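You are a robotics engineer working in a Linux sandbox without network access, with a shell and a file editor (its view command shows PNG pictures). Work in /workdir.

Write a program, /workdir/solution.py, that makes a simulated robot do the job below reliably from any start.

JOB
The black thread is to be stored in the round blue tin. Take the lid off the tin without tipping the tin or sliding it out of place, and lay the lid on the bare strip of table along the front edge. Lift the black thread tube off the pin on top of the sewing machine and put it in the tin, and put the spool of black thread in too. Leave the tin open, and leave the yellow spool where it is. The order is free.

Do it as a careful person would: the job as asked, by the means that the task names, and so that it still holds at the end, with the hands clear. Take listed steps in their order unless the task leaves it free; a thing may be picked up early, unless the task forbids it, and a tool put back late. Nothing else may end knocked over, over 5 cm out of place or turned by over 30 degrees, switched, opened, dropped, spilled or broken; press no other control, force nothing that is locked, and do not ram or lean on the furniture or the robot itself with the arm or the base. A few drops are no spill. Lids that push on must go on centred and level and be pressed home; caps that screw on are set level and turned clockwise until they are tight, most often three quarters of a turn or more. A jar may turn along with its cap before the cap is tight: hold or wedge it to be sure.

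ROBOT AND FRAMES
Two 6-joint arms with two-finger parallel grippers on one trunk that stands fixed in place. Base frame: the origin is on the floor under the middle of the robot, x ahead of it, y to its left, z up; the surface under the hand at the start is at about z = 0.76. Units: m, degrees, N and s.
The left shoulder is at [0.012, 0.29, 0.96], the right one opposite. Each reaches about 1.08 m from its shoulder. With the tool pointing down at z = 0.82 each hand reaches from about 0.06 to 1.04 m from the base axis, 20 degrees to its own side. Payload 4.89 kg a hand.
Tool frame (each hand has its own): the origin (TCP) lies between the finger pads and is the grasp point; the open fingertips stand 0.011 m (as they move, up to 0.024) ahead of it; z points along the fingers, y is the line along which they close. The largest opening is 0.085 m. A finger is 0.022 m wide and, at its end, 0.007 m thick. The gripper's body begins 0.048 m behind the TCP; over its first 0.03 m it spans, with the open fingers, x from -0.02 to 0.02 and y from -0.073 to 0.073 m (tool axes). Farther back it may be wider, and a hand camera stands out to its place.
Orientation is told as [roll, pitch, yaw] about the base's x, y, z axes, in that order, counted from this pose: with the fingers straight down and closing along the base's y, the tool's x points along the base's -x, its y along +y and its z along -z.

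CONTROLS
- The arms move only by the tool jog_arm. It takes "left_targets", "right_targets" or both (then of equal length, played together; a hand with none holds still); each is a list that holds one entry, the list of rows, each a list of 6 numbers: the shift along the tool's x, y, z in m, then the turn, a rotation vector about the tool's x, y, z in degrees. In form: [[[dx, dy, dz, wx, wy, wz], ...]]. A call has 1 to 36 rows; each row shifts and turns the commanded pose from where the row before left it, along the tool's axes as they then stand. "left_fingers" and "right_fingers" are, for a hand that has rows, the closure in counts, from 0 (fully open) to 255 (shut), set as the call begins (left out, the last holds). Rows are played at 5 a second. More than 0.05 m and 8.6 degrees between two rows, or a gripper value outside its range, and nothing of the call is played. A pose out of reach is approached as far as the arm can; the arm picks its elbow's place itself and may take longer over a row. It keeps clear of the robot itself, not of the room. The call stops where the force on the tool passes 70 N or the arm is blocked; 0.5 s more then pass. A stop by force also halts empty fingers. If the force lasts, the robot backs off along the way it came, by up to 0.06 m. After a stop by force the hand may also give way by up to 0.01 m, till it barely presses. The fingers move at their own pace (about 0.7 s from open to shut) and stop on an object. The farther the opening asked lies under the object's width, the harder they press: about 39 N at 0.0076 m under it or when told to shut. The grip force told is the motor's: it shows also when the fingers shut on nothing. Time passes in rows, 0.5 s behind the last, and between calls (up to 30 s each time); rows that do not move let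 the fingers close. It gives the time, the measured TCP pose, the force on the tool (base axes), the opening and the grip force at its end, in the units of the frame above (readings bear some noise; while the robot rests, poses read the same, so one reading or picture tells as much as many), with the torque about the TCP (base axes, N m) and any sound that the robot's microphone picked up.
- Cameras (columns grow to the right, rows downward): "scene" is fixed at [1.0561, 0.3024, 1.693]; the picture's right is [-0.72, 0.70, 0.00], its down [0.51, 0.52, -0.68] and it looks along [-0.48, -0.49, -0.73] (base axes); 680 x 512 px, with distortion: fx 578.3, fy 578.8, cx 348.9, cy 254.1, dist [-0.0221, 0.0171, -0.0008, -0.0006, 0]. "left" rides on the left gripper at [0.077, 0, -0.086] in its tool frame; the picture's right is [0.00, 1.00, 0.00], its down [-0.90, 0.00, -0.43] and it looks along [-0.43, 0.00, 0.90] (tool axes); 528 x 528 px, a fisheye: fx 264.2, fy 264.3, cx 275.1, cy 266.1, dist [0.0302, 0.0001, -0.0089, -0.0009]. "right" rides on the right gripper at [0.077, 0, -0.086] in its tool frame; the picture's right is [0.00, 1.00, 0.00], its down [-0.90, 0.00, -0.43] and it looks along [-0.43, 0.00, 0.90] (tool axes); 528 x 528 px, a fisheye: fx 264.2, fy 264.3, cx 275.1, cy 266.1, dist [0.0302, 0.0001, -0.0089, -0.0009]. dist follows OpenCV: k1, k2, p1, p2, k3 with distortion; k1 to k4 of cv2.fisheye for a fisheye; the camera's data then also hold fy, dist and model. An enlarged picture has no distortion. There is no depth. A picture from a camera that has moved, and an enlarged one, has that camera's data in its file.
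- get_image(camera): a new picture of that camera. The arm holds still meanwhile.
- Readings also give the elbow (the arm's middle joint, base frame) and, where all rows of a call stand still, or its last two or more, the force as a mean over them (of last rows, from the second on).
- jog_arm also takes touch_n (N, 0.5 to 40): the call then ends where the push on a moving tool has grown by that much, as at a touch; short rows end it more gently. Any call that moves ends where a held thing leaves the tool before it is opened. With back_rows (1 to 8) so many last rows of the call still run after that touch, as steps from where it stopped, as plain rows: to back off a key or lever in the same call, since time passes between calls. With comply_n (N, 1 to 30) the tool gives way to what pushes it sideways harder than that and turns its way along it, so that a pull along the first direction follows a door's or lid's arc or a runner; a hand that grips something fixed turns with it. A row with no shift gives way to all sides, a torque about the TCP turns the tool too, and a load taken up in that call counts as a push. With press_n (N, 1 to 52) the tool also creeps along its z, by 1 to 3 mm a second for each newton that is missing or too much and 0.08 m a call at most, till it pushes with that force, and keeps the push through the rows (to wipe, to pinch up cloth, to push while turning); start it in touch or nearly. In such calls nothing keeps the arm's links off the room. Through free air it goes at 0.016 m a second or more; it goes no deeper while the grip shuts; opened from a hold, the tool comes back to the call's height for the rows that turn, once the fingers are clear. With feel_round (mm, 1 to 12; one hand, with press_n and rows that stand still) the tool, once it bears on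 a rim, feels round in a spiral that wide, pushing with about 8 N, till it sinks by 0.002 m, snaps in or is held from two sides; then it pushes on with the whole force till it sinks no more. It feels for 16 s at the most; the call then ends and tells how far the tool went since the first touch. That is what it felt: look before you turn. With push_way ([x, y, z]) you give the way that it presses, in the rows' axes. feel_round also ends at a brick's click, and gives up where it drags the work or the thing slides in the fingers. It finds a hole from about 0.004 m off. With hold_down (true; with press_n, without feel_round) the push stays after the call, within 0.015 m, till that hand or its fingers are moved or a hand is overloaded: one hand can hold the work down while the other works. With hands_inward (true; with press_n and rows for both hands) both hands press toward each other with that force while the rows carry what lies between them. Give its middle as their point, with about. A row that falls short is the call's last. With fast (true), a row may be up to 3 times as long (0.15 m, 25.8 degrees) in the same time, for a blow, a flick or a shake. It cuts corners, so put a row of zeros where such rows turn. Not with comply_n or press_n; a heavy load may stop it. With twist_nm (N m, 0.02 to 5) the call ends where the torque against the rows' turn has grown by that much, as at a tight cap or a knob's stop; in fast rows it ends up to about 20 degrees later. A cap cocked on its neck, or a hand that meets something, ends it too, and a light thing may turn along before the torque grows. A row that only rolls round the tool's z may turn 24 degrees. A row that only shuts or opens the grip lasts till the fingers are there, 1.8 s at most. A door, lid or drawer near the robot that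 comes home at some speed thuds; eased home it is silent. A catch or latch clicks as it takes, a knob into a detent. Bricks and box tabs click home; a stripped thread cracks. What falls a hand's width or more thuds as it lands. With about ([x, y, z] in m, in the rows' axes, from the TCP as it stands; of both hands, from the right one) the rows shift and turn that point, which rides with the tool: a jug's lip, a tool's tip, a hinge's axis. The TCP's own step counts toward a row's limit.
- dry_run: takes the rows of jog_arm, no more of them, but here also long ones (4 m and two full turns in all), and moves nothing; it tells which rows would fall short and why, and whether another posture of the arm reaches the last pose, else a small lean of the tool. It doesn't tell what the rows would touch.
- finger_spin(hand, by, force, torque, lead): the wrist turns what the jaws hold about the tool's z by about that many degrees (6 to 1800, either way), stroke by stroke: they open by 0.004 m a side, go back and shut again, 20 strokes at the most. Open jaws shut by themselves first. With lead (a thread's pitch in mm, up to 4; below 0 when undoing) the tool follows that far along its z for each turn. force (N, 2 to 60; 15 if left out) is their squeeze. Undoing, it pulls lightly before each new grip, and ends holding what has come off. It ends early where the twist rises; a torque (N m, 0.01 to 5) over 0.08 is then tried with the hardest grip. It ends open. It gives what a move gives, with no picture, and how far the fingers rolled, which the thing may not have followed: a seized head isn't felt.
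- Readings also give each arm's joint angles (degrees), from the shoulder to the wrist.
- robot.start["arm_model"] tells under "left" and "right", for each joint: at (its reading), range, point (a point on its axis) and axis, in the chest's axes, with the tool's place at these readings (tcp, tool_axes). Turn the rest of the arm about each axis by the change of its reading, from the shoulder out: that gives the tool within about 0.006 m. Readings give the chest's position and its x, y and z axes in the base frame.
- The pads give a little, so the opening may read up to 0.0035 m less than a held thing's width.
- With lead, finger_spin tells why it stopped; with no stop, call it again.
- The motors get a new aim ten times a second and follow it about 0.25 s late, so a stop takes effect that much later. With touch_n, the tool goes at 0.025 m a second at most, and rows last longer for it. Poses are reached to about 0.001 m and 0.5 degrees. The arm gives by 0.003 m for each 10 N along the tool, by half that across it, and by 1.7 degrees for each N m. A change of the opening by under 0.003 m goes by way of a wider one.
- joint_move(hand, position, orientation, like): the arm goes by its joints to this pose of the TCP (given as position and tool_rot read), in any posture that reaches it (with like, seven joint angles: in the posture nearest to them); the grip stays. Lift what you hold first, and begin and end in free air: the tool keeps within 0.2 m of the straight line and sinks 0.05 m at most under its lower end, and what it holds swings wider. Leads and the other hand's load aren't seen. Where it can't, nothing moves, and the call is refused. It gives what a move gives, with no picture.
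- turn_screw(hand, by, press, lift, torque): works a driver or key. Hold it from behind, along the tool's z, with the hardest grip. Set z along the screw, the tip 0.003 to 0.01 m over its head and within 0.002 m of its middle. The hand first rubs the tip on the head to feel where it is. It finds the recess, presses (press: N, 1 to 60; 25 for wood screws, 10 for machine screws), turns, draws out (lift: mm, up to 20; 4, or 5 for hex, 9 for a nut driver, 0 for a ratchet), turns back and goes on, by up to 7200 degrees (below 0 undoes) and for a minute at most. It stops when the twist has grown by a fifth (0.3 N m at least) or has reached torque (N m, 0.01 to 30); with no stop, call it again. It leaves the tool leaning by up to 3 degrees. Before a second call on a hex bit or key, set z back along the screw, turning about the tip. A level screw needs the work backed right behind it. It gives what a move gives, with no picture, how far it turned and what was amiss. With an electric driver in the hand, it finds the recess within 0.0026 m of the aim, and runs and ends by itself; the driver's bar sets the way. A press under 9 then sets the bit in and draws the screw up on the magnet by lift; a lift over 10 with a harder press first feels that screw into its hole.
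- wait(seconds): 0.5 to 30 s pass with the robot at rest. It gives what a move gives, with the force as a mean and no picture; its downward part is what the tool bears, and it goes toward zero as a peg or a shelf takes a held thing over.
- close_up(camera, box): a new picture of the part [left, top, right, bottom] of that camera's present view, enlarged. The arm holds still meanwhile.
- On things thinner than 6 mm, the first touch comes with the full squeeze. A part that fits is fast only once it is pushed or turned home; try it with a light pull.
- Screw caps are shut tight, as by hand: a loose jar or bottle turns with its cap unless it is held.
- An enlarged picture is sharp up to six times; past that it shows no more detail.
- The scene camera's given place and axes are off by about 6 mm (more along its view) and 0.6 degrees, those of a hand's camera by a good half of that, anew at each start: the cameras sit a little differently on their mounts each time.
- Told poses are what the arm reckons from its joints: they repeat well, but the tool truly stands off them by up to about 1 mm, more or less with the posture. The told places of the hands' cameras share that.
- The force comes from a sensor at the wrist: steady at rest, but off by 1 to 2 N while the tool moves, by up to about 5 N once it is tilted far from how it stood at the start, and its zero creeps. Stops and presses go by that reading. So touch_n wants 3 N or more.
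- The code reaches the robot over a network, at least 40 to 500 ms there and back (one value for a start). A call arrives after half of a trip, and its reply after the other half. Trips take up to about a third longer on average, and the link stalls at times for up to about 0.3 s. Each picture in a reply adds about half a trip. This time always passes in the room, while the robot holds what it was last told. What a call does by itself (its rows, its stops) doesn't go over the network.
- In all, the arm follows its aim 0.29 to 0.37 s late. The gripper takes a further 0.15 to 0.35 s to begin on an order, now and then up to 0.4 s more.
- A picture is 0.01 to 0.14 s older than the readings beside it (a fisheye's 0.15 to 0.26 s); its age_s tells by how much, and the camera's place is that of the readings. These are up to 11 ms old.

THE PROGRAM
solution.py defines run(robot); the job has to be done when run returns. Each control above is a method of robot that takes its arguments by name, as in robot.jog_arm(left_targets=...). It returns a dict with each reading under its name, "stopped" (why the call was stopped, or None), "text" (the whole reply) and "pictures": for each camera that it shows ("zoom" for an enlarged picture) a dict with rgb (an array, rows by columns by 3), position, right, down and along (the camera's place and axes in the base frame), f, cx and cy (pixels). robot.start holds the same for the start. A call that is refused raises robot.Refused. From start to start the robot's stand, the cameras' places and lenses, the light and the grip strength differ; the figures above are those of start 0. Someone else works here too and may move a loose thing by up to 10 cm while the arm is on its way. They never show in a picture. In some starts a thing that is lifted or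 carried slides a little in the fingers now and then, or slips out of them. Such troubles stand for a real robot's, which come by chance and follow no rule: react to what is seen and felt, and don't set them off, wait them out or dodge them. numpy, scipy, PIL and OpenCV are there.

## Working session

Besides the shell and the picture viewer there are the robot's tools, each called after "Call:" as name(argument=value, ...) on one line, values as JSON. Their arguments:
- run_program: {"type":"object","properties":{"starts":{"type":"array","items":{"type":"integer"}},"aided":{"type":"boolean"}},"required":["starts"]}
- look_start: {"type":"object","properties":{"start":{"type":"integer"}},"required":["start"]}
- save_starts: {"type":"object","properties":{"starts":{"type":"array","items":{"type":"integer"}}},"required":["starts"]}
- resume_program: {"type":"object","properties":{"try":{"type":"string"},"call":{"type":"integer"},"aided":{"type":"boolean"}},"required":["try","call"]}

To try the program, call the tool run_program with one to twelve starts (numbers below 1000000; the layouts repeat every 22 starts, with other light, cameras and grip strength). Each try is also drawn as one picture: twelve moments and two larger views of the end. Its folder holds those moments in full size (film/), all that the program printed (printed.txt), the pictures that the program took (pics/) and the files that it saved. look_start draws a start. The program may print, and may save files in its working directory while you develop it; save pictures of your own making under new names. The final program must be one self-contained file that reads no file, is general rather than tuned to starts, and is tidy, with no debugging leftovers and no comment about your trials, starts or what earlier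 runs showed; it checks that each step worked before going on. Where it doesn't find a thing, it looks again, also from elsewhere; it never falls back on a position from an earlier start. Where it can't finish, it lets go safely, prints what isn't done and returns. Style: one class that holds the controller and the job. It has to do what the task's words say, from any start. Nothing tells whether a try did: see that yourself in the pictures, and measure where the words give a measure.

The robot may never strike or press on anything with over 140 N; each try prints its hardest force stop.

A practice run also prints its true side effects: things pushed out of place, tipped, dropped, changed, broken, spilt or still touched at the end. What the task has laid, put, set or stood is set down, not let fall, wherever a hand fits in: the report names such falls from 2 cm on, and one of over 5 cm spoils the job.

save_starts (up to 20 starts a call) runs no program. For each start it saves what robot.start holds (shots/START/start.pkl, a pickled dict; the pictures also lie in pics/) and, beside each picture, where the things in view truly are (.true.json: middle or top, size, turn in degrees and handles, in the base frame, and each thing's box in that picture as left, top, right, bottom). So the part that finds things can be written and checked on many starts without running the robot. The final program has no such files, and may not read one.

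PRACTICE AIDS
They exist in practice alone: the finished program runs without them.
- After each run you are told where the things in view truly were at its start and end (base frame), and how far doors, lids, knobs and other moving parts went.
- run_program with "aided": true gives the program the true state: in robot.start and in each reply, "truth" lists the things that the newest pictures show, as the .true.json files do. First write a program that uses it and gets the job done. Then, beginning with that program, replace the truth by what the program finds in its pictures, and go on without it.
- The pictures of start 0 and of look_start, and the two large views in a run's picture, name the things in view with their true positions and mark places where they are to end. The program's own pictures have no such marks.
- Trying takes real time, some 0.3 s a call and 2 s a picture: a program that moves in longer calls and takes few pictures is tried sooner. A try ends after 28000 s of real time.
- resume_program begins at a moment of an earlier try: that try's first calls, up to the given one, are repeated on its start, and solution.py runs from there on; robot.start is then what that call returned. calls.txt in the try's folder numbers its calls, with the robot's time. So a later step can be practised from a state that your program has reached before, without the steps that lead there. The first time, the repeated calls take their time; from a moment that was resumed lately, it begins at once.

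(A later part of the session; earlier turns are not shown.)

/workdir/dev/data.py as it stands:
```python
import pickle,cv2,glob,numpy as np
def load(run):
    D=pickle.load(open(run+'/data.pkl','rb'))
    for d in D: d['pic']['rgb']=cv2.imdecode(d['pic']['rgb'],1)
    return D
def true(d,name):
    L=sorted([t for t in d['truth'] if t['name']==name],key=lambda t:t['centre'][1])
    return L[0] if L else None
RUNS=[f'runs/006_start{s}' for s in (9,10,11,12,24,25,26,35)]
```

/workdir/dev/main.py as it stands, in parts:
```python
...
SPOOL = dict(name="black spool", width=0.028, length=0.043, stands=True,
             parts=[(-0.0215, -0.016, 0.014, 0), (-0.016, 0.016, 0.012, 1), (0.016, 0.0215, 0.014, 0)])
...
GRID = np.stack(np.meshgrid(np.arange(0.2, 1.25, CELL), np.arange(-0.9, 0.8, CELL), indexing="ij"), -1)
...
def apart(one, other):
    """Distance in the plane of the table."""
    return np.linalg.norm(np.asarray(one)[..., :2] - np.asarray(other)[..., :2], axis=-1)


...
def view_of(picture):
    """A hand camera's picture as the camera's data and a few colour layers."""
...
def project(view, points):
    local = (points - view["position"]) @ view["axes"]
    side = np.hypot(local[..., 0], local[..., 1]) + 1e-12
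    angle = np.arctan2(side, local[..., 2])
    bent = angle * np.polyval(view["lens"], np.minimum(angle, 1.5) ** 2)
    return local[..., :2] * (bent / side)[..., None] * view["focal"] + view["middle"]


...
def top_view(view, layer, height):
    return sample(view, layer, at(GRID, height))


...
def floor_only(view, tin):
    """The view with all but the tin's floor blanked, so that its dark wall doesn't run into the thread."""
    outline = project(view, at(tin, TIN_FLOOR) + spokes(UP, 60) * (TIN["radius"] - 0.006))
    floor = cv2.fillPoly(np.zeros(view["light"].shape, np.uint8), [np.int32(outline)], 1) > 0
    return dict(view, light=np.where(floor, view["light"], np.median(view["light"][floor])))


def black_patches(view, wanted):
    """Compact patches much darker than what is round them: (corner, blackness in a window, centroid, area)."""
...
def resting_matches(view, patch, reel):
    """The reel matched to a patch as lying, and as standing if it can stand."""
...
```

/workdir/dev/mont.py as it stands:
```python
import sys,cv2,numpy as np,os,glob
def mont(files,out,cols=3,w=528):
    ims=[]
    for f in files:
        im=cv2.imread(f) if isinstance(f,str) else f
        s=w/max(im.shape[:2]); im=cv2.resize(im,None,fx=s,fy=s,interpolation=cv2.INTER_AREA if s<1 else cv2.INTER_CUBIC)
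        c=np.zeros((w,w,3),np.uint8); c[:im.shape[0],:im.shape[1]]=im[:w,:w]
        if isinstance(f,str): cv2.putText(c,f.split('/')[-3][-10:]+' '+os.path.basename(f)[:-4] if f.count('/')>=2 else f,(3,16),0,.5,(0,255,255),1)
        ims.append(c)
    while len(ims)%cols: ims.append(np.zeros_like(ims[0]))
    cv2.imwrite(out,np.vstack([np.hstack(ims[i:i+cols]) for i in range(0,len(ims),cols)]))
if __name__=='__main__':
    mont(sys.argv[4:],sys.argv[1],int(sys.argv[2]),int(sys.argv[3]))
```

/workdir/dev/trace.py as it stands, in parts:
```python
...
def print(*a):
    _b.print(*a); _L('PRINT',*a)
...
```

```bash
cd /workdir && grep -v "^  #.* pic" runs/008_start0/log.txt | grep -v "^== .* -> None" | sed 's/np.float64//g; s/the force on the tool changed.*/touched/' | cut -c1-170
```

```text
  #1 t=4.2 jog_ [0.4792, -0.291, 1.2123] [0.0, 0.0, 0.0] F=[0.3, 0.4, 0.2] o=0.0853   
== lid_is_laid []
== lid_is_laid -> False
== lay_lid []
== calibrate []
  #2 t=6.7 jog_ [0.497, -0.3503, 1.0341] [0.0, 0.0, 0.0] F=[0.1, 0.5, 0.5] o=0.0853   
      spot_lid [] -> [0.552, -0.14, 0.8455]  0.0s
  #4 t=10.6 jog_ [0.5786, -0.0672, 1.0343] [-0.1, 0.1, 69.9] F=[0.1, -0.1, -0.1] o=0.0853   
  #6 t=17.2 jog_ [0.5788, -0.2117, 0.973] [0.3, 0.2, -70.0] F=[0.0, 0.7, -0.1] o=0.0853   
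  #8 t=21.2 jog_ [0.6291, -0.1406, 0.9934] [-0.4, 0.1, 0.3] F=[0.1, 0.2, 0.1] o=0.0853   
      spot_lid [] -> [0.556, -0.144, 0.8455]  0.0s
      spot_lid [] -> [0.552, -0.136, 0.8455]  0.0s
      spot_lid [] -> [0.552, -0.14, 0.8455]  0.0s
      fit_mount [] -> [[0.0013, 0.0026, 0.0051, 0.0042, -0.0035, -0.0022], [0.5552, -0.1401, 0.8455]]  0.1s
== choose_lid_place []
  #10 t=24.2 jog_ [0.6758, -0.3502, 1.0337] [0.3, 0.3, -0.2] F=[-0.1, 0.7, -0.1] o=0.0853   
== choose_lid_place -> [0.5524, -0.4006]
== find_lid []
  #12 t=26.9 jog_ [0.6766, -0.1499, 1.0331] [-0.1, 0.0, -0.2] F=[-0.3, 0.1, 0.0] o=0.0853   
      spot_lid [] -> [0.556, -0.14, 0.845]  0.0s
  #14 t=28.9 jog_ [0.603, -0.0602, 1.0042] [0.2, -0.3, 0.3] F=[0.3, 0.2, -0.6] o=0.0853   
  #16 t=31.4 jog_ [0.6034, -0.2203, 1.0041] [-0.1, 0.0, 0.2] F=[0.0, 0.0, 0.1] o=0.0853   
      fit_rim ['lid'] -> [[0.5545, -0.1392, 0.8447], [-0.0085, 0.0096, 0.9999]]  0.0s
      fit_rim ['lid'] -> [[0.555, -0.1397, 0.8448], [0.0, 0.0, 1.0]]  0.0s
== find_lid -> [[0.555, -0.1397, 0.8448], [0.0, 0.0, 1.0]]
  #18 t=33.0 jog_ [0.6034, -0.2202, 1.0041] [-0.1, 0.0, -0.3] F=[-0.1, 0.2, 0.2] o=0.0504   
  #19 t=34.9 jog_ [0.5544, -0.1395, 0.9505] [-0.1, 0.0, 0.2] F=[0.2, 0.0, 0.3] o=0.0504   
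  #20 t=36.3 jog_ [0.5551, -0.1398, 0.923] [-0.1, 0.1, 0.2] F=[0.4, 0.3, 0.6] o=0.0504   
      fit_rim ['lid'] -> [[0.5554, -0.1396, 0.8448], [0.0, 0.0, 1.0]]  0.0s
  #22 t=37.5 jog_ [0.5548, -0.1396, 0.9148] [-0.1, 0.1, -0.3] F=[0.0, 0.4, 0.5] o=0.0504   
  #23 t=40.4 jog_ [0.5564, -0.1394, 0.8732] [0.2, -0.3, 0.2] F=[0.5, 0.1, 0.5] o=0.0504 touch  
== weigh []
  #24 t=41.5 wait [0.5563, -0.1394, 0.8733] [0.2, -0.3, 0.2] F=[-0.1, 0.2, 0.3] o=0.0504   
== weigh -> -0.47
  #25 t=43.2 jog_ [0.5565, -0.1398, 0.8733] [0.3, -0.3, 0.2] F=[-0.1, 0.1, 0.4] o=0.0211  : pop 
  #26 t=45.5 jog_ [0.5564, -0.14, 0.8862] [0.2, -0.3, 0.2] F=[0.1, 0.2, -1.4] o=0.0211   
== weigh []
  #27 t=46.8 wait [0.5563, -0.14, 0.8861] [0.2, -0.3, 0.2] F=[0.0, 0.2, -1.5] o=0.0211   
== weigh -> 1.4
  #28 t=48.2 jog_ [0.5563, -0.1399, 0.9197] [0.2, -0.3, 0.2] F=[-0.2, 0.0, -1.3] o=0.0211   
  #29 t=51.9 jog_ [0.5524, -0.4001, 0.9203] [-0.1, 0.3, -0.2] F=[0.3, 0.6, -1.0] o=0.0211   
  #30 t=54.0 jog_ [0.553, -0.4003, 0.8284] [0.0, -0.3, 0.3] F=[0.1, 0.3, -0.8] o=0.0211   
  #31 t=56.4 jog_ [0.5524, -0.4005, 0.8027] [0.3, 0.1, -0.2] F=[0.3, 0.5, 0.2] o=0.0211 touch  STOP stopped in row 8 (right hand): touched
  #32 t=57.6 jog_ [0.5524, -0.4005, 0.8027] [0.3, 0.1, -0.2] F=[0.2, -0.1, 0.7] o=0.0388   
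  #33 t=59.9 jog_ [0.5524, -0.3998, 0.9199] [0.3, 0.1, -0.2] F=[0.0, -0.1, 0.2] o=0.0388   
== lid_is_laid []
== find_lid []
  #34 t=62.2 jog_ [0.6772, -0.3493, 1.0337] [0.1, 0.1, 0.3] F=[0.2, -0.1, 0.1] o=0.0388   
      spot_lid [] -> [0.552, -0.4, 0.7745]  0.0s
  #36 t=64.0 jog_ [0.5992, -0.3204, 1.0034] [-0.3, -0.3, -0.2] F=[0.2, 0.0, 0.5] o=0.0388   
  #38 t=66.5 jog_ [0.5988, -0.4802, 1.0041] [0.0, 0.4, -0.2] F=[0.4, 0.5, 0.1] o=0.0388   
      fit_rim ['lid'] -> [[0.55, -0.4, 0.7748], [-0.0028, 0.0128, 0.9999]]  0.1s
      fit_rim ['lid'] -> [[0.5501, -0.4005, 0.7748], [0.0, 0.0, 1.0]]  0.0s
== find_lid -> [[0.5501, -0.4005, 0.7748], [0.0, 0.0, 1.0]]
== lid_is_laid -> True
== is_stored ['thread tube']
== is_stored -> False
== find_tin []
  #40 t=70.4 jog_ [0.6765, -0.1494, 1.0347] [0.2, -0.1, 0.2] F=[0.2, 0.1, 0.1] o=0.0388   
      spot_tin [] -> [0.556, -0.14, 0.845]  0.0s
  #42 t=72.0 jog_ [0.6321, -0.1406, 0.9739] [0.2, -0.1, 0.2] F=[0.5, -0.3, -0.1] o=0.0388   
      fit_rim [] -> [[0.5556, -0.1396, 0.845], [0.0, 0.0, 1.0]]  0.0s
== find_on_pin []
  #44 t=75.7 jog_ [0.7463, -0.1394, 1.0833] [-1.0, -64.9, 0.8] F=[-0.8, 1.8, -1.5] o=0.0388   
      spot_on_pin [] -> [0.9947, -0.1176, 0.9617] best ((0.95), [0.995, -0.118, 0.962], 1) other [((0.77), [1.093, 0.001, 0.894], 1)] 0.3s
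  #46 t=78.4 jog_ [0.8978, -0.1178, 1.0686] [0.0, -75.2, -0.2] F=[-0.3, 2.0, -1.6] o=0.0388   
      spot_on_pin [] -> [0.9858, -0.1174, 0.9652] best ((0.97), [0.986, -0.117, 0.965], 1) other [] 0.1s
== find_on_pin -> [0.9858, -0.1174, 0.9652]
== take_from_pin [[0.9858, -0.1174, 0.9652]]
  #48 t=79.8 jog_ [0.8977, -0.1178, 1.0687] [0.0, -75.3, -0.2] F=[-0.7, 2.3, -1.7] o=0.0508   
  #49 t=81.9 jog_ [0.9302, -0.117, 0.9868] [-0.1, -74.9, 0.4] F=[-0.6, 2.3, -1.6] o=0.0508   
  #50 t=85.2 jog_ [0.9767, -0.1171, 0.9726] [-0.2, -74.9, -0.1] F=[-0.7, 2.0, -1.4] o=0.0508 touch  
  #51 t=87.1 jog_ [0.977, -0.1172, 0.9726] [-0.2, -74.9, -0.1] F=[-0.9, 1.9, -1.4] o=0.0125   
  #52 t=89.8 jog_ [0.9785, -0.1178, 1.0375] [1.0, -75.1, -0.9] F=[-0.5, 1.7, -2.0] o=0.0125   
  #53 t=91.8 jog_ [0.8284, -0.1179, 1.0375] [-0.3, -75.1, 0.1] F=[-0.3, 2.1, -1.7] o=0.0125   
== set_in_tin ['thread tube']
  #54 t=97.1 jog_ [0.5554, -0.1762, 0.9205] [0.0, -0.1, -89.7] F=[0.2, -0.2, 0.2] o=0.0125   
      fit_rim [] -> [[0.5544, -0.1404, 0.845], [0.0, 0.0, 1.0]]  0.0s
  #56 t=104.7 jog_ [0.555, -0.1748, 0.7921] [-0.1, -0.1, -90.2] F=[0.0, -0.2, 1.9] o=0.0125 touch  STOP stopped in row 34 (right hand): touched
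  #57 t=106.0 jog_ [0.5549, -0.1748, 0.7921] [-0.1, -0.1, -90.2] F=[-0.1, -0.1, 0.1] o=0.0308   
  #58 t=109.1 jog_ [0.5548, -0.1749, 0.9198] [-0.1, -0.1, -90.2] F=[-0.1, 0.3, -0.2] o=0.0308   
== is_stored ['thread tube']
== find_tin []
  #59 t=113.6 jog_ [0.6778, -0.1498, 1.0336] [-0.1, 0.1, 0.3] F=[-0.2, 0.4, -0.4] o=0.0308   
      spot_tin [] -> [0.556, -0.14, 0.845]  0.0s
  #61 t=115.2 jog_ [0.633, -0.1395, 0.9741] [0.2, -0.2, -0.3] F=[0.1, 0.3, -0.1] o=0.0308   
      fit_rim [] -> [[0.5548, -0.1394, 0.845], [0.0, 0.0, 1.0]]  0.0s
  #63 t=117.1 jog_ [0.6315, -0.2147, 0.9206] [-0.1, 0.2, 0.3] F=[0.0, 0.1, 0.1] o=0.0308   
      spot_resting ['thread tube'] -> [[0.5522, -0.1714, 0.7665], [0.008, 1.0, 0.0]] best ((0.93), [0.552, -0.171, 0.766], 0) other [] 0.0s
== is_stored -> True
== is_stored ['black spool']
== is_stored -> False
== find_tin []
  #65 t=119.3 jog_ [0.6773, -0.1502, 1.0341] [-0.2, 0.1, -0.2] F=[0.1, 0.5, 0.0] o=0.0308   
      spot_tin [] -> [0.556, -0.14, 0.845]  0.0s
  #67 t=121.0 jog_ [0.6328, -0.1402, 0.9735] [0.2, -0.2, -0.3] F=[0.2, 0.3, 0.6] o=0.0308   
      fit_rim [] -> [[0.5553, -0.1399, 0.845], [0.0, 0.0, 1.0]]  0.0s
== take_from_table ['black spool']
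== find_on_table ['black spool']
  #69 t=122.6 jog_ [0.6775, -0.1494, 1.034] [0.2, -0.1, 0.3] F=[-0.1, 0.2, -0.1] o=0.0308   
      spot_resting ['black spool'] -> [[0.5757, 0.1091, 0.7815], [0.0, 0.0, 1.0]] best ((0.85), [0.576, 0.109, 0.782], 1) other [((0.68), [0.846, -0.052, 0.774], 0)] 0.4s
      spot_yellow [] -> None  0.0s
== find_on_table -> [[0.5757, 0.1091, 0.7815], [0.0, 0.0, 1.0], None]
      choose_grip ['black spool'] -> [[0.5757, 0.1091, 0.79], '<(3, 3)>', 0.028]  0.0s
  #71 t=124.6 jog_ [0.6775, -0.1492, 1.034] [-0.1, 0.2, 0.3] F=[0.1, 0.3, -0.1] o=0.0519   
  #72 t=127.9 jog_ [0.5757, 0.1094, 0.9212] [0.2, -0.1, 0.2] F=[0.3, 0.2, 0.1] o=0.0519   
  #73 t=132.6 jog_ [0.5759, 0.1093, 0.8453] [0.2, -0.1, -0.3] F=[0.4, 0.1, 0.3] o=0.0519 touch  
      spot_resting ['black spool'] -> [[0.576, 0.1104, 0.7815], [0.0, 0.0, 1.0]] best ((0.93), [0.576, 0.11, 0.782], 1) other [] 0.2s
  #75 t=134.2 jog_ [0.5758, 0.1107, 0.8399] [-0.2, 0.3, 0.2] F=[0.5, 0.1, 0.4] o=0.0519   
  #76 t=137.4 jog_ [0.5759, 0.1106, 0.7907] [0.2, -0.1, -0.3] F=[0.7, 0.2, 0.2] o=0.0519 touch  
  #77 t=138.9 jog_ [0.5759, 0.1106, 0.7907] [0.2, -0.1, -0.3] F=[0.5, 0.1, 0.1] o=0.0293   
  #78 t=142.0 jog_ [0.5754, 0.1112, 0.9196] [0.2, -0.1, -0.3] F=[0.1, 0.1, -0.5] o=0.0293   
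== set_in_tin ['black spool']
  #79 t=146.5 jog_ [0.5553, -0.1053, 0.9205] [0.0, 0.2, 89.9] F=[-0.1, 0.3, -0.1] o=0.0288   
      fit_rim [] -> [[0.5542, -0.1386, 0.845], [0.0, 0.0, 1.0]]  0.0s
  #81 t=154.1 jog_ [0.5565, -0.1053, 0.7923] [-0.3, -0.2, 90.4] F=[0.2, 0.1, 0.9] o=0.0288 touch  STOP stopped in row 34 (right hand): touched
  #82 t=155.4 jog_ [0.5565, -0.1053, 0.7923] [-0.3, -0.2, 90.4] F=[0.4, 0.1, 0.2] o=0.0472   
  #83 t=158.4 jog_ [0.5564, -0.1048, 0.9198] [-0.3, -0.2, 90.4] F=[0.5, 0.3, -0.2] o=0.0472   
== is_stored ['black spool']
== find_tin []
  #84 t=162.9 jog_ [0.6765, -0.1509, 1.0338] [0.0, 0.0, -0.3] F=[0.1, 0.1, 0.1] o=0.0472   
      spot_tin [] -> [0.556, -0.14, 0.845]  0.0s
  #86 t=164.5 jog_ [0.6333, -0.1397, 0.9741] [0.0, -0.1, -0.2] F=[0.6, 0.1, -0.1] o=0.0472   
      fit_rim [] -> [[0.5554, -0.1396, 0.845], [0.0, 0.0, 1.0]]  0.0s
  #88 t=166.4 jog_ [0.6325, -0.215, 0.9202] [0.0, 0.0, 0.3] F=[0.0, 0.0, 0.1] o=0.0472   
      spot_resting ['black spool'] -> [[0.558, -0.1041, 0.7815], [0.0, 0.0, 1.0]] best ((0.75), [0.558, -0.104, 0.782], 1) other [((0.48), [0.553, -0.179, 0.774], 0)] 0.3
== is_stored -> True
== lid_is_laid []
== find_lid []
  #90 t=169.3 jog_ [0.6768, -0.3498, 1.0337] [-0.2, 0.2, -0.2] F=[0.5, -0.1, -0.3] o=0.0472   
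      spot_lid [] -> [0.552, -0.4, 0.7745]  0.0s
  #92 t=171.2 jog_ [0.5989, -0.3199, 1.0038] [0.2, -0.1, 0.3] F=[0.7, 0.0, -0.1] o=0.0472   
  #94 t=173.7 jog_ [0.599, -0.4798, 1.0039] [0.0, 0.3, -0.2] F=[0.7, -0.2, -0.3] o=0.0472   
      fit_rim ['lid'] -> [[0.55, -0.3999, 0.7745], [-0.0071, 0.012, 0.9999]]  0.1s
      fit_rim ['lid'] -> [[0.5502, -0.4005, 0.7746], [0.0, 0.0, 1.0]]  0.0s
== find_lid -> [[0.5502, -0.4005, 0.7746], [0.0, 0.0, 1.0]]
== lid_is_laid -> True
== is_stored ['thread tube']
== find_tin []
  #96 t=177.6 jog_ [0.677, -0.1497, 1.0351] [0.0, 0.0, 0.2] F=[0.2, 0.0, -0.1] o=0.0472   
      spot_tin [] -> [0.556, -0.14, 0.845]  0.0s
  #98 t=179.2 jog_ [0.6329, -0.1403, 0.9735] [0.0, 0.0, -0.3] F=[0.4, -0.2, 0.2] o=0.0472   
      fit_rim [] -> [[0.5552, -0.1397, 0.845], [0.0, 0.0, 1.0]]  0.0s
  #100 t=181.1 jog_ [0.6323, -0.2143, 0.9201] [0.0, -0.2, 0.2] F=[0.7, 0.3, 0.1] o=0.0472   
      spot_resting ['thread tube'] -> [[0.5525, -0.1717, 0.7665], [0.0031, 1.0, 0.0]] best ((0.92), [0.552, -0.172, 0.766], 0) other [((0.54), [0.571, -0.109, 0.766], 0)]
== is_stored -> True
== is_stored ['black spool']
== find_tin []
  #102 t=183.4 jog_ [0.6772, -0.1505, 1.0337] [0.0, -0.2, 0.2] F=[0.2, 0.2, -0.1] o=0.0472   
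      spot_tin [] -> [0.556, -0.14, 0.845]  0.0s
  #104 t=185.2 jog_ [0.6327, -0.1397, 0.9747] [0.3, 0.1, -0.3] F=[0.8, -0.2, -0.2] o=0.0472   
      fit_rim [] -> [[0.5551, -0.1396, 0.845], [0.0, 0.0, 1.0]]  0.0s
  #106 t=187.1 jog_ [0.6326, -0.215, 0.9201] [-0.2, 0.3, 0.2] F=[0.3, 0.3, 0.0] o=0.0472   
      spot_resting ['black spool'] -> [[0.5576, -0.1041, 0.7815], [0.0, 0.0, 1.0]] best ((0.75), [0.558, -0.104, 0.782], 1) other [((0.48), [0.554, -0.177, 0.774], 0)] 0.
== is_stored -> True
  #108 t=190.1 jog_ [0.6321, -0.2145, 1.0599] [-0.2, 0.3, 0.2] F=[-0.1, 0.1, -0.3] o=0.0472   
PRINT Done: the lid lies on the front strip, and the tube and the black spool are in the open tin.
```

View /workdir/runs/008_start0/film.png

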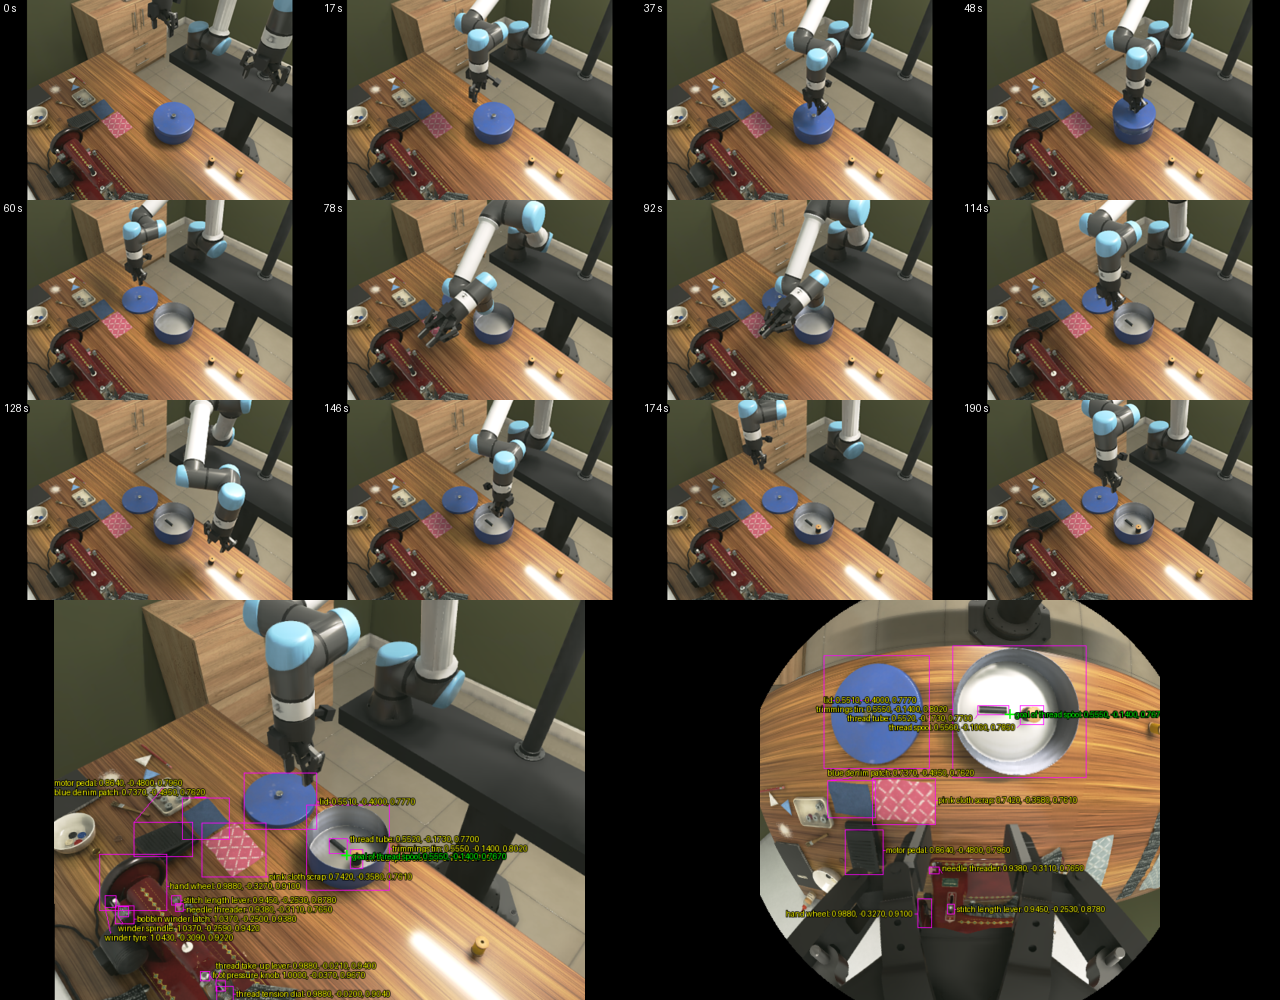

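```bash
cd /workdir && ls runs/008_start0/pics | grep right.png | tr '\n' ' '; cat > /tmp/pic.py <<'EOF'
import sys,json,cv2,numpy as np; sys.path.insert(0,'/workdir/dev')
from main import *
def loadpic(f):
    p=json.load(open(f[:-4]+'.json')); p['rgb']=cv2.imread(f)[...,::-1].copy(); return p
def crop(p,v,P,half=.05,size=300,img=None):
    P=np.array(P); u=project(v,P); h=int(half/np.linalg.norm(P-v['position'])*264)
    im=np.ascontiguousarray(p['rgb'][...,::-1]) if img is None else cv2.cvtColor(np.uint8(np.clip(img,0,255)),cv2.COLOR_GRAY2BGR)
    return cv2.resize(cv2.getRectSubPix(im,(2*h+1,2*h+1),tuple(map(float,u))),(size,size),interpolation=cv2.INTER_CUBIC)
EOF
cat runs/008_start0/pics/088_right.json; grep -n "spot_resting\|spot_yellow\|spot_on_pin" runs/008_start1/log.txt | sed 's/np.float64//g' | cut -c1-220
```

```text
000_right.png 004_right.png 006_right.png 009_right.png 011_right.png 014_right.png 016_right.png 018_right.png 021_right.png 025_right.png 044_right.png 046_right.png 049_right.png 051_right.png 054_right.png 056_right.png 059_right.png 070_right.png 077_right.png 079_right.png 081_right.png 083_right.png 086_right.png 088_right.png 093_right.png 101_right.png 107_right.png 110_right.png 112_right.png 114_right.png 116_right.png 119_right.png 121_right.png 123_right.png 125_right.png 128_right.png 130_right.png 132_right.png {"position": [0.6003, -0.1498, 1.1193], "right": [-0.0049, 1.0, 0.0034], "down": [0.9015, 0.003, 0.4327], "along": [0.4327, 0.0051, -0.9015], "f": 264.2, "cx": 275.1, "cy": 266.1, "fy": 264.3, "dist": [0.0302, 0.0001, -0.0089, -0.0009], "model": "fisheye", "age_s": 0.205}83:      spot_on_pin [] -> [0.8874, -0.1194, 0.9657] best ((0.95), [0.909, -0.118, 0.961], 1) other [((0.95), [0.887, -0.119, 0.966], 1)] 0.2s
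86:      spot_on_pin [] -> [0.8875, -0.118, 0.9634] best ((0.97), [0.887, -0.118, 0.964], 1) other [] 0.1s
115:      spot_resting ['thread tube'] -> [[0.4537, -0.1728, 0.7665], [0.0011, 1.0, 0.0]] best ((0.94), [0.454, -0.173, 0.766], 0) other [] 0.1s
131:      spot_resting ['black spool'] -> [[0.4768, 0.1088, 0.7815], [0.0, 0.0, 1.0]] best ((0.87), [0.477, 0.109, 0.782], 1) other [((0.52), [0.455, -0.178, 0.774], 0)] 0.3s
132:      spot_yellow [] -> None  0.0s
139:      spot_resting ['black spool'] -> [[0.4744, 0.1104, 0.7815], [0.0, 0.0, 1.0]] best ((0.93), [0.474, 0.11, 0.782], 1) other [] 0.2s
164:      spot_resting ['black spool'] -> None best ((0.72), [0.457, -0.103, 0.782], 1) other [((0.48), [0.455, -0.18, 0.774], 0)] 0.4s
167:      spot_resting ['black spool'] -> None  0.0s
170:      spot_resting ['black spool'] -> [[0.4574, -0.1043, 0.7815], [0.0, 0.0, 1.0]] best ((0.85), [0.457, -0.104, 0.782], 1) other [((0.33), [0.464, -0.181, 0.782], 1)] 0.2s
196:      spot_resting ['thread tube'] -> [[0.4538, -0.1728, 0.7665], [-0.0031, 1.0, 0.0]] best ((0.91), [0.454, -0.173, 0.766], 0) other [((0.53), [0.47, -0.109, 0.766], 0)] 0.1s
209:      spot_resting ['black spool'] -> None best ((0.71), [0.456, -0.103, 0.782], 1) other [((0.49), [0.454, -0.18, 0.774], 0)] 0.4s
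212:      spot_resting ['black spool'] -> None  0.0s
215:      spot_resting ['black spool'] -> [[0.4573, -0.1044, 0.7815], [0.0, 0.0, 1.0]] best ((0.84), [0.457, -0.104, 0.782], 1) other [((0.32), [0.464, -0.177, 0.782], 1)] 0.2s
```

```bash
cd /workdir && cat > /tmp/i.py <<'EOF'
from pic import *
from mont import mont
ims=[]
p=loadpic('runs/008_start0/pics/110_right.png'); print(p['position'])
for n in (114,):
    p=loadpic(f'runs/008_start0/pics/{n}_right.png'); v=view_of(p); print(p['position'])
    ims+=[crop(p,v,[.556,-.106,.785],.04),crop(p,v,[.556,-.106,.785],.04,img=v['light'])]
    P=black_patches(floor_only(v,np.array([.555,-.14,.845])),lambda a,b:np.linalg.norm(a-project(v,np.array([.556,-.106,.785])))<20)
    for q in P: print(q[3],max(m[0] for m in resting_matches(v,q,SPOOL)))
    ims+=[cv2.cvtColor(np.uint8(q[1]*255),cv2.COLOR_GRAY2BGR) for q in P[:2]]
p=loadpic('runs/008_start0/pics/088_right.png'); v=view_of(p)
ims+=[crop(p,v,[.535,.23,.781],.05),crop(p,v,[.535,.23,.781],.05,img=128+v['yellow']*500),crop(p,v,[.535,.23,.781],.05,img=128+v['blue']*250)]
p=loadpic('runs/008_start0/pics/093_right.png'); v=view_of(p)
ims+=[p['rgb'][...,::-1]]
mont(ims,'v/a.png',4,300)
import data
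for run in data.RUNS:
    D=data.load(run); s=''
    for d in D:
        if d['tag'] in('tin','spoolfar','spoolnear'):
            v=view_of(d['pic']); t=[t for t in d['truth'] if t['name']=='thread spool']; t=np.array(max(t,key=lambda t:t['centre'][1])['centre'])
            y=top_view(v,'yellow',.7815); r=apart(GRID,t); bl=apart(GRID,t+[.04,-.12,0])<.15
            s+=f" {d['tag']} spool {np.sort(y[r<.025])[-6]:.2f} wood {np.median(y[(r>.04)&bl]):.2f} {np.sort(y[(r>.04)&bl])[-6]:.2f}"
    print(s)
EOF
PYTHONPATH=/tmp python /tmp/i.py
```

```text
Traceback (most recent call last):
  File "/tmp/i.py", line 1, in <module>
    from pic import *
  File "/tmp/pic.py", line 1, in <module>
    import sys,json,cv2,numpy as np; sys.path.insert(0,'/workdir/dev')
    ^^^^^^^^^^^^^^^^^^^^^^^^^^^^^^^
ModuleNotFoundError: No module named 'cv2'
```

View /workdir/v/a.png

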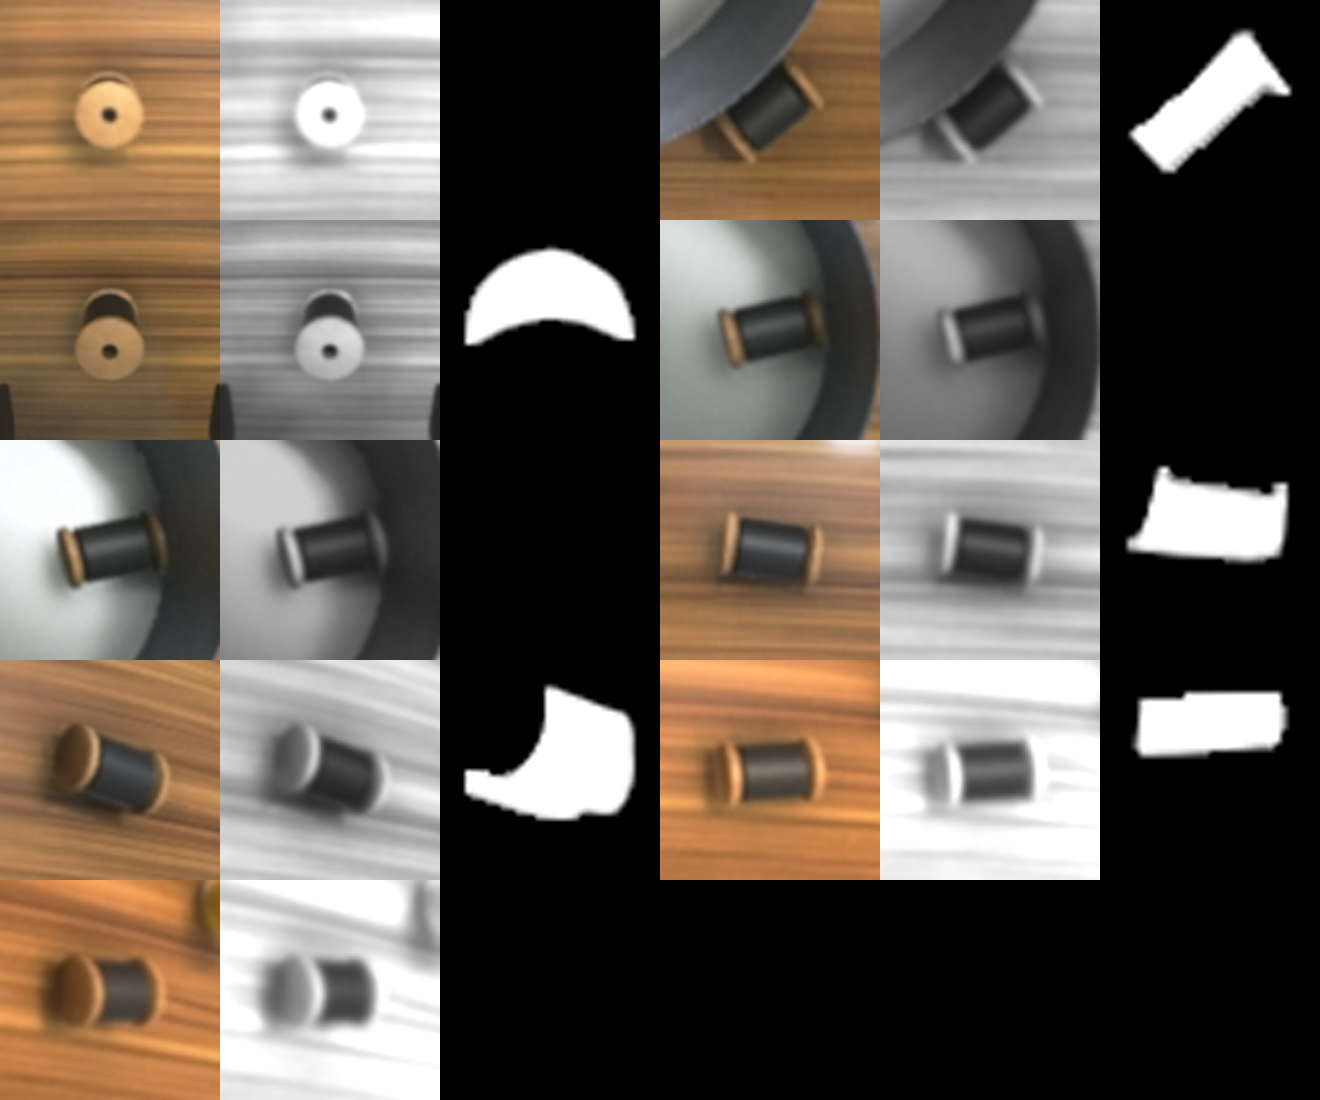

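```bash
cd /workdir && python /tmp/i.py
```

```text
[0.5564, -0.1388, 1.0599]
[0.6005, -0.3488, 1.1197]
198 0.7659863639381219
225 0.7811082773503795
288 0.7703917816031756
 tin spool 0.04 wood -0.00 0.03 spoolfar spool 0.15 wood -0.00 0.03 spoolnear spool 0.17 wood 0.00 0.08
 tin spool 0.17 wood -0.00 0.05 spoolfar spool 0.17 wood -0.00 0.03 spoolnear spool 0.18 wood 0.00 0.07
 tin spool 0.18 wood 0.02 0.07 spoolfar spool 0.16 wood 0.02 0.06 spoolnear spool 0.18 wood 0.02 0.12
 tin spool 0.04 wood 0.00 0.04 spoolfar spool 0.14 wood 0.00 0.04 spoolnear spool 0.16 wood 0.01 0.09
 tin spool 0.05 wood 0.01 0.04 spoolfar spool 0.16 wood 0.01 0.05 spoolnear spool 0.18 wood 0.02 0.09
 tin spool 0.04 wood -0.02 0.05 spoolfar spool 0.13 wood -0.02 0.03 spoolnear spool 0.13 wood -0.02 0.05
 tin spool 0.15 wood -0.01 0.03 spoolfar spool 0.15 wood -0.01 0.03 spoolnear spool 0.17 wood -0.00 0.07
 tin spool 0.11 wood -0.04 0.05 spoolfar spool 0.10 wood -0.03 0.07 spoolnear spool 0.13 wood -0.02 0.06
```

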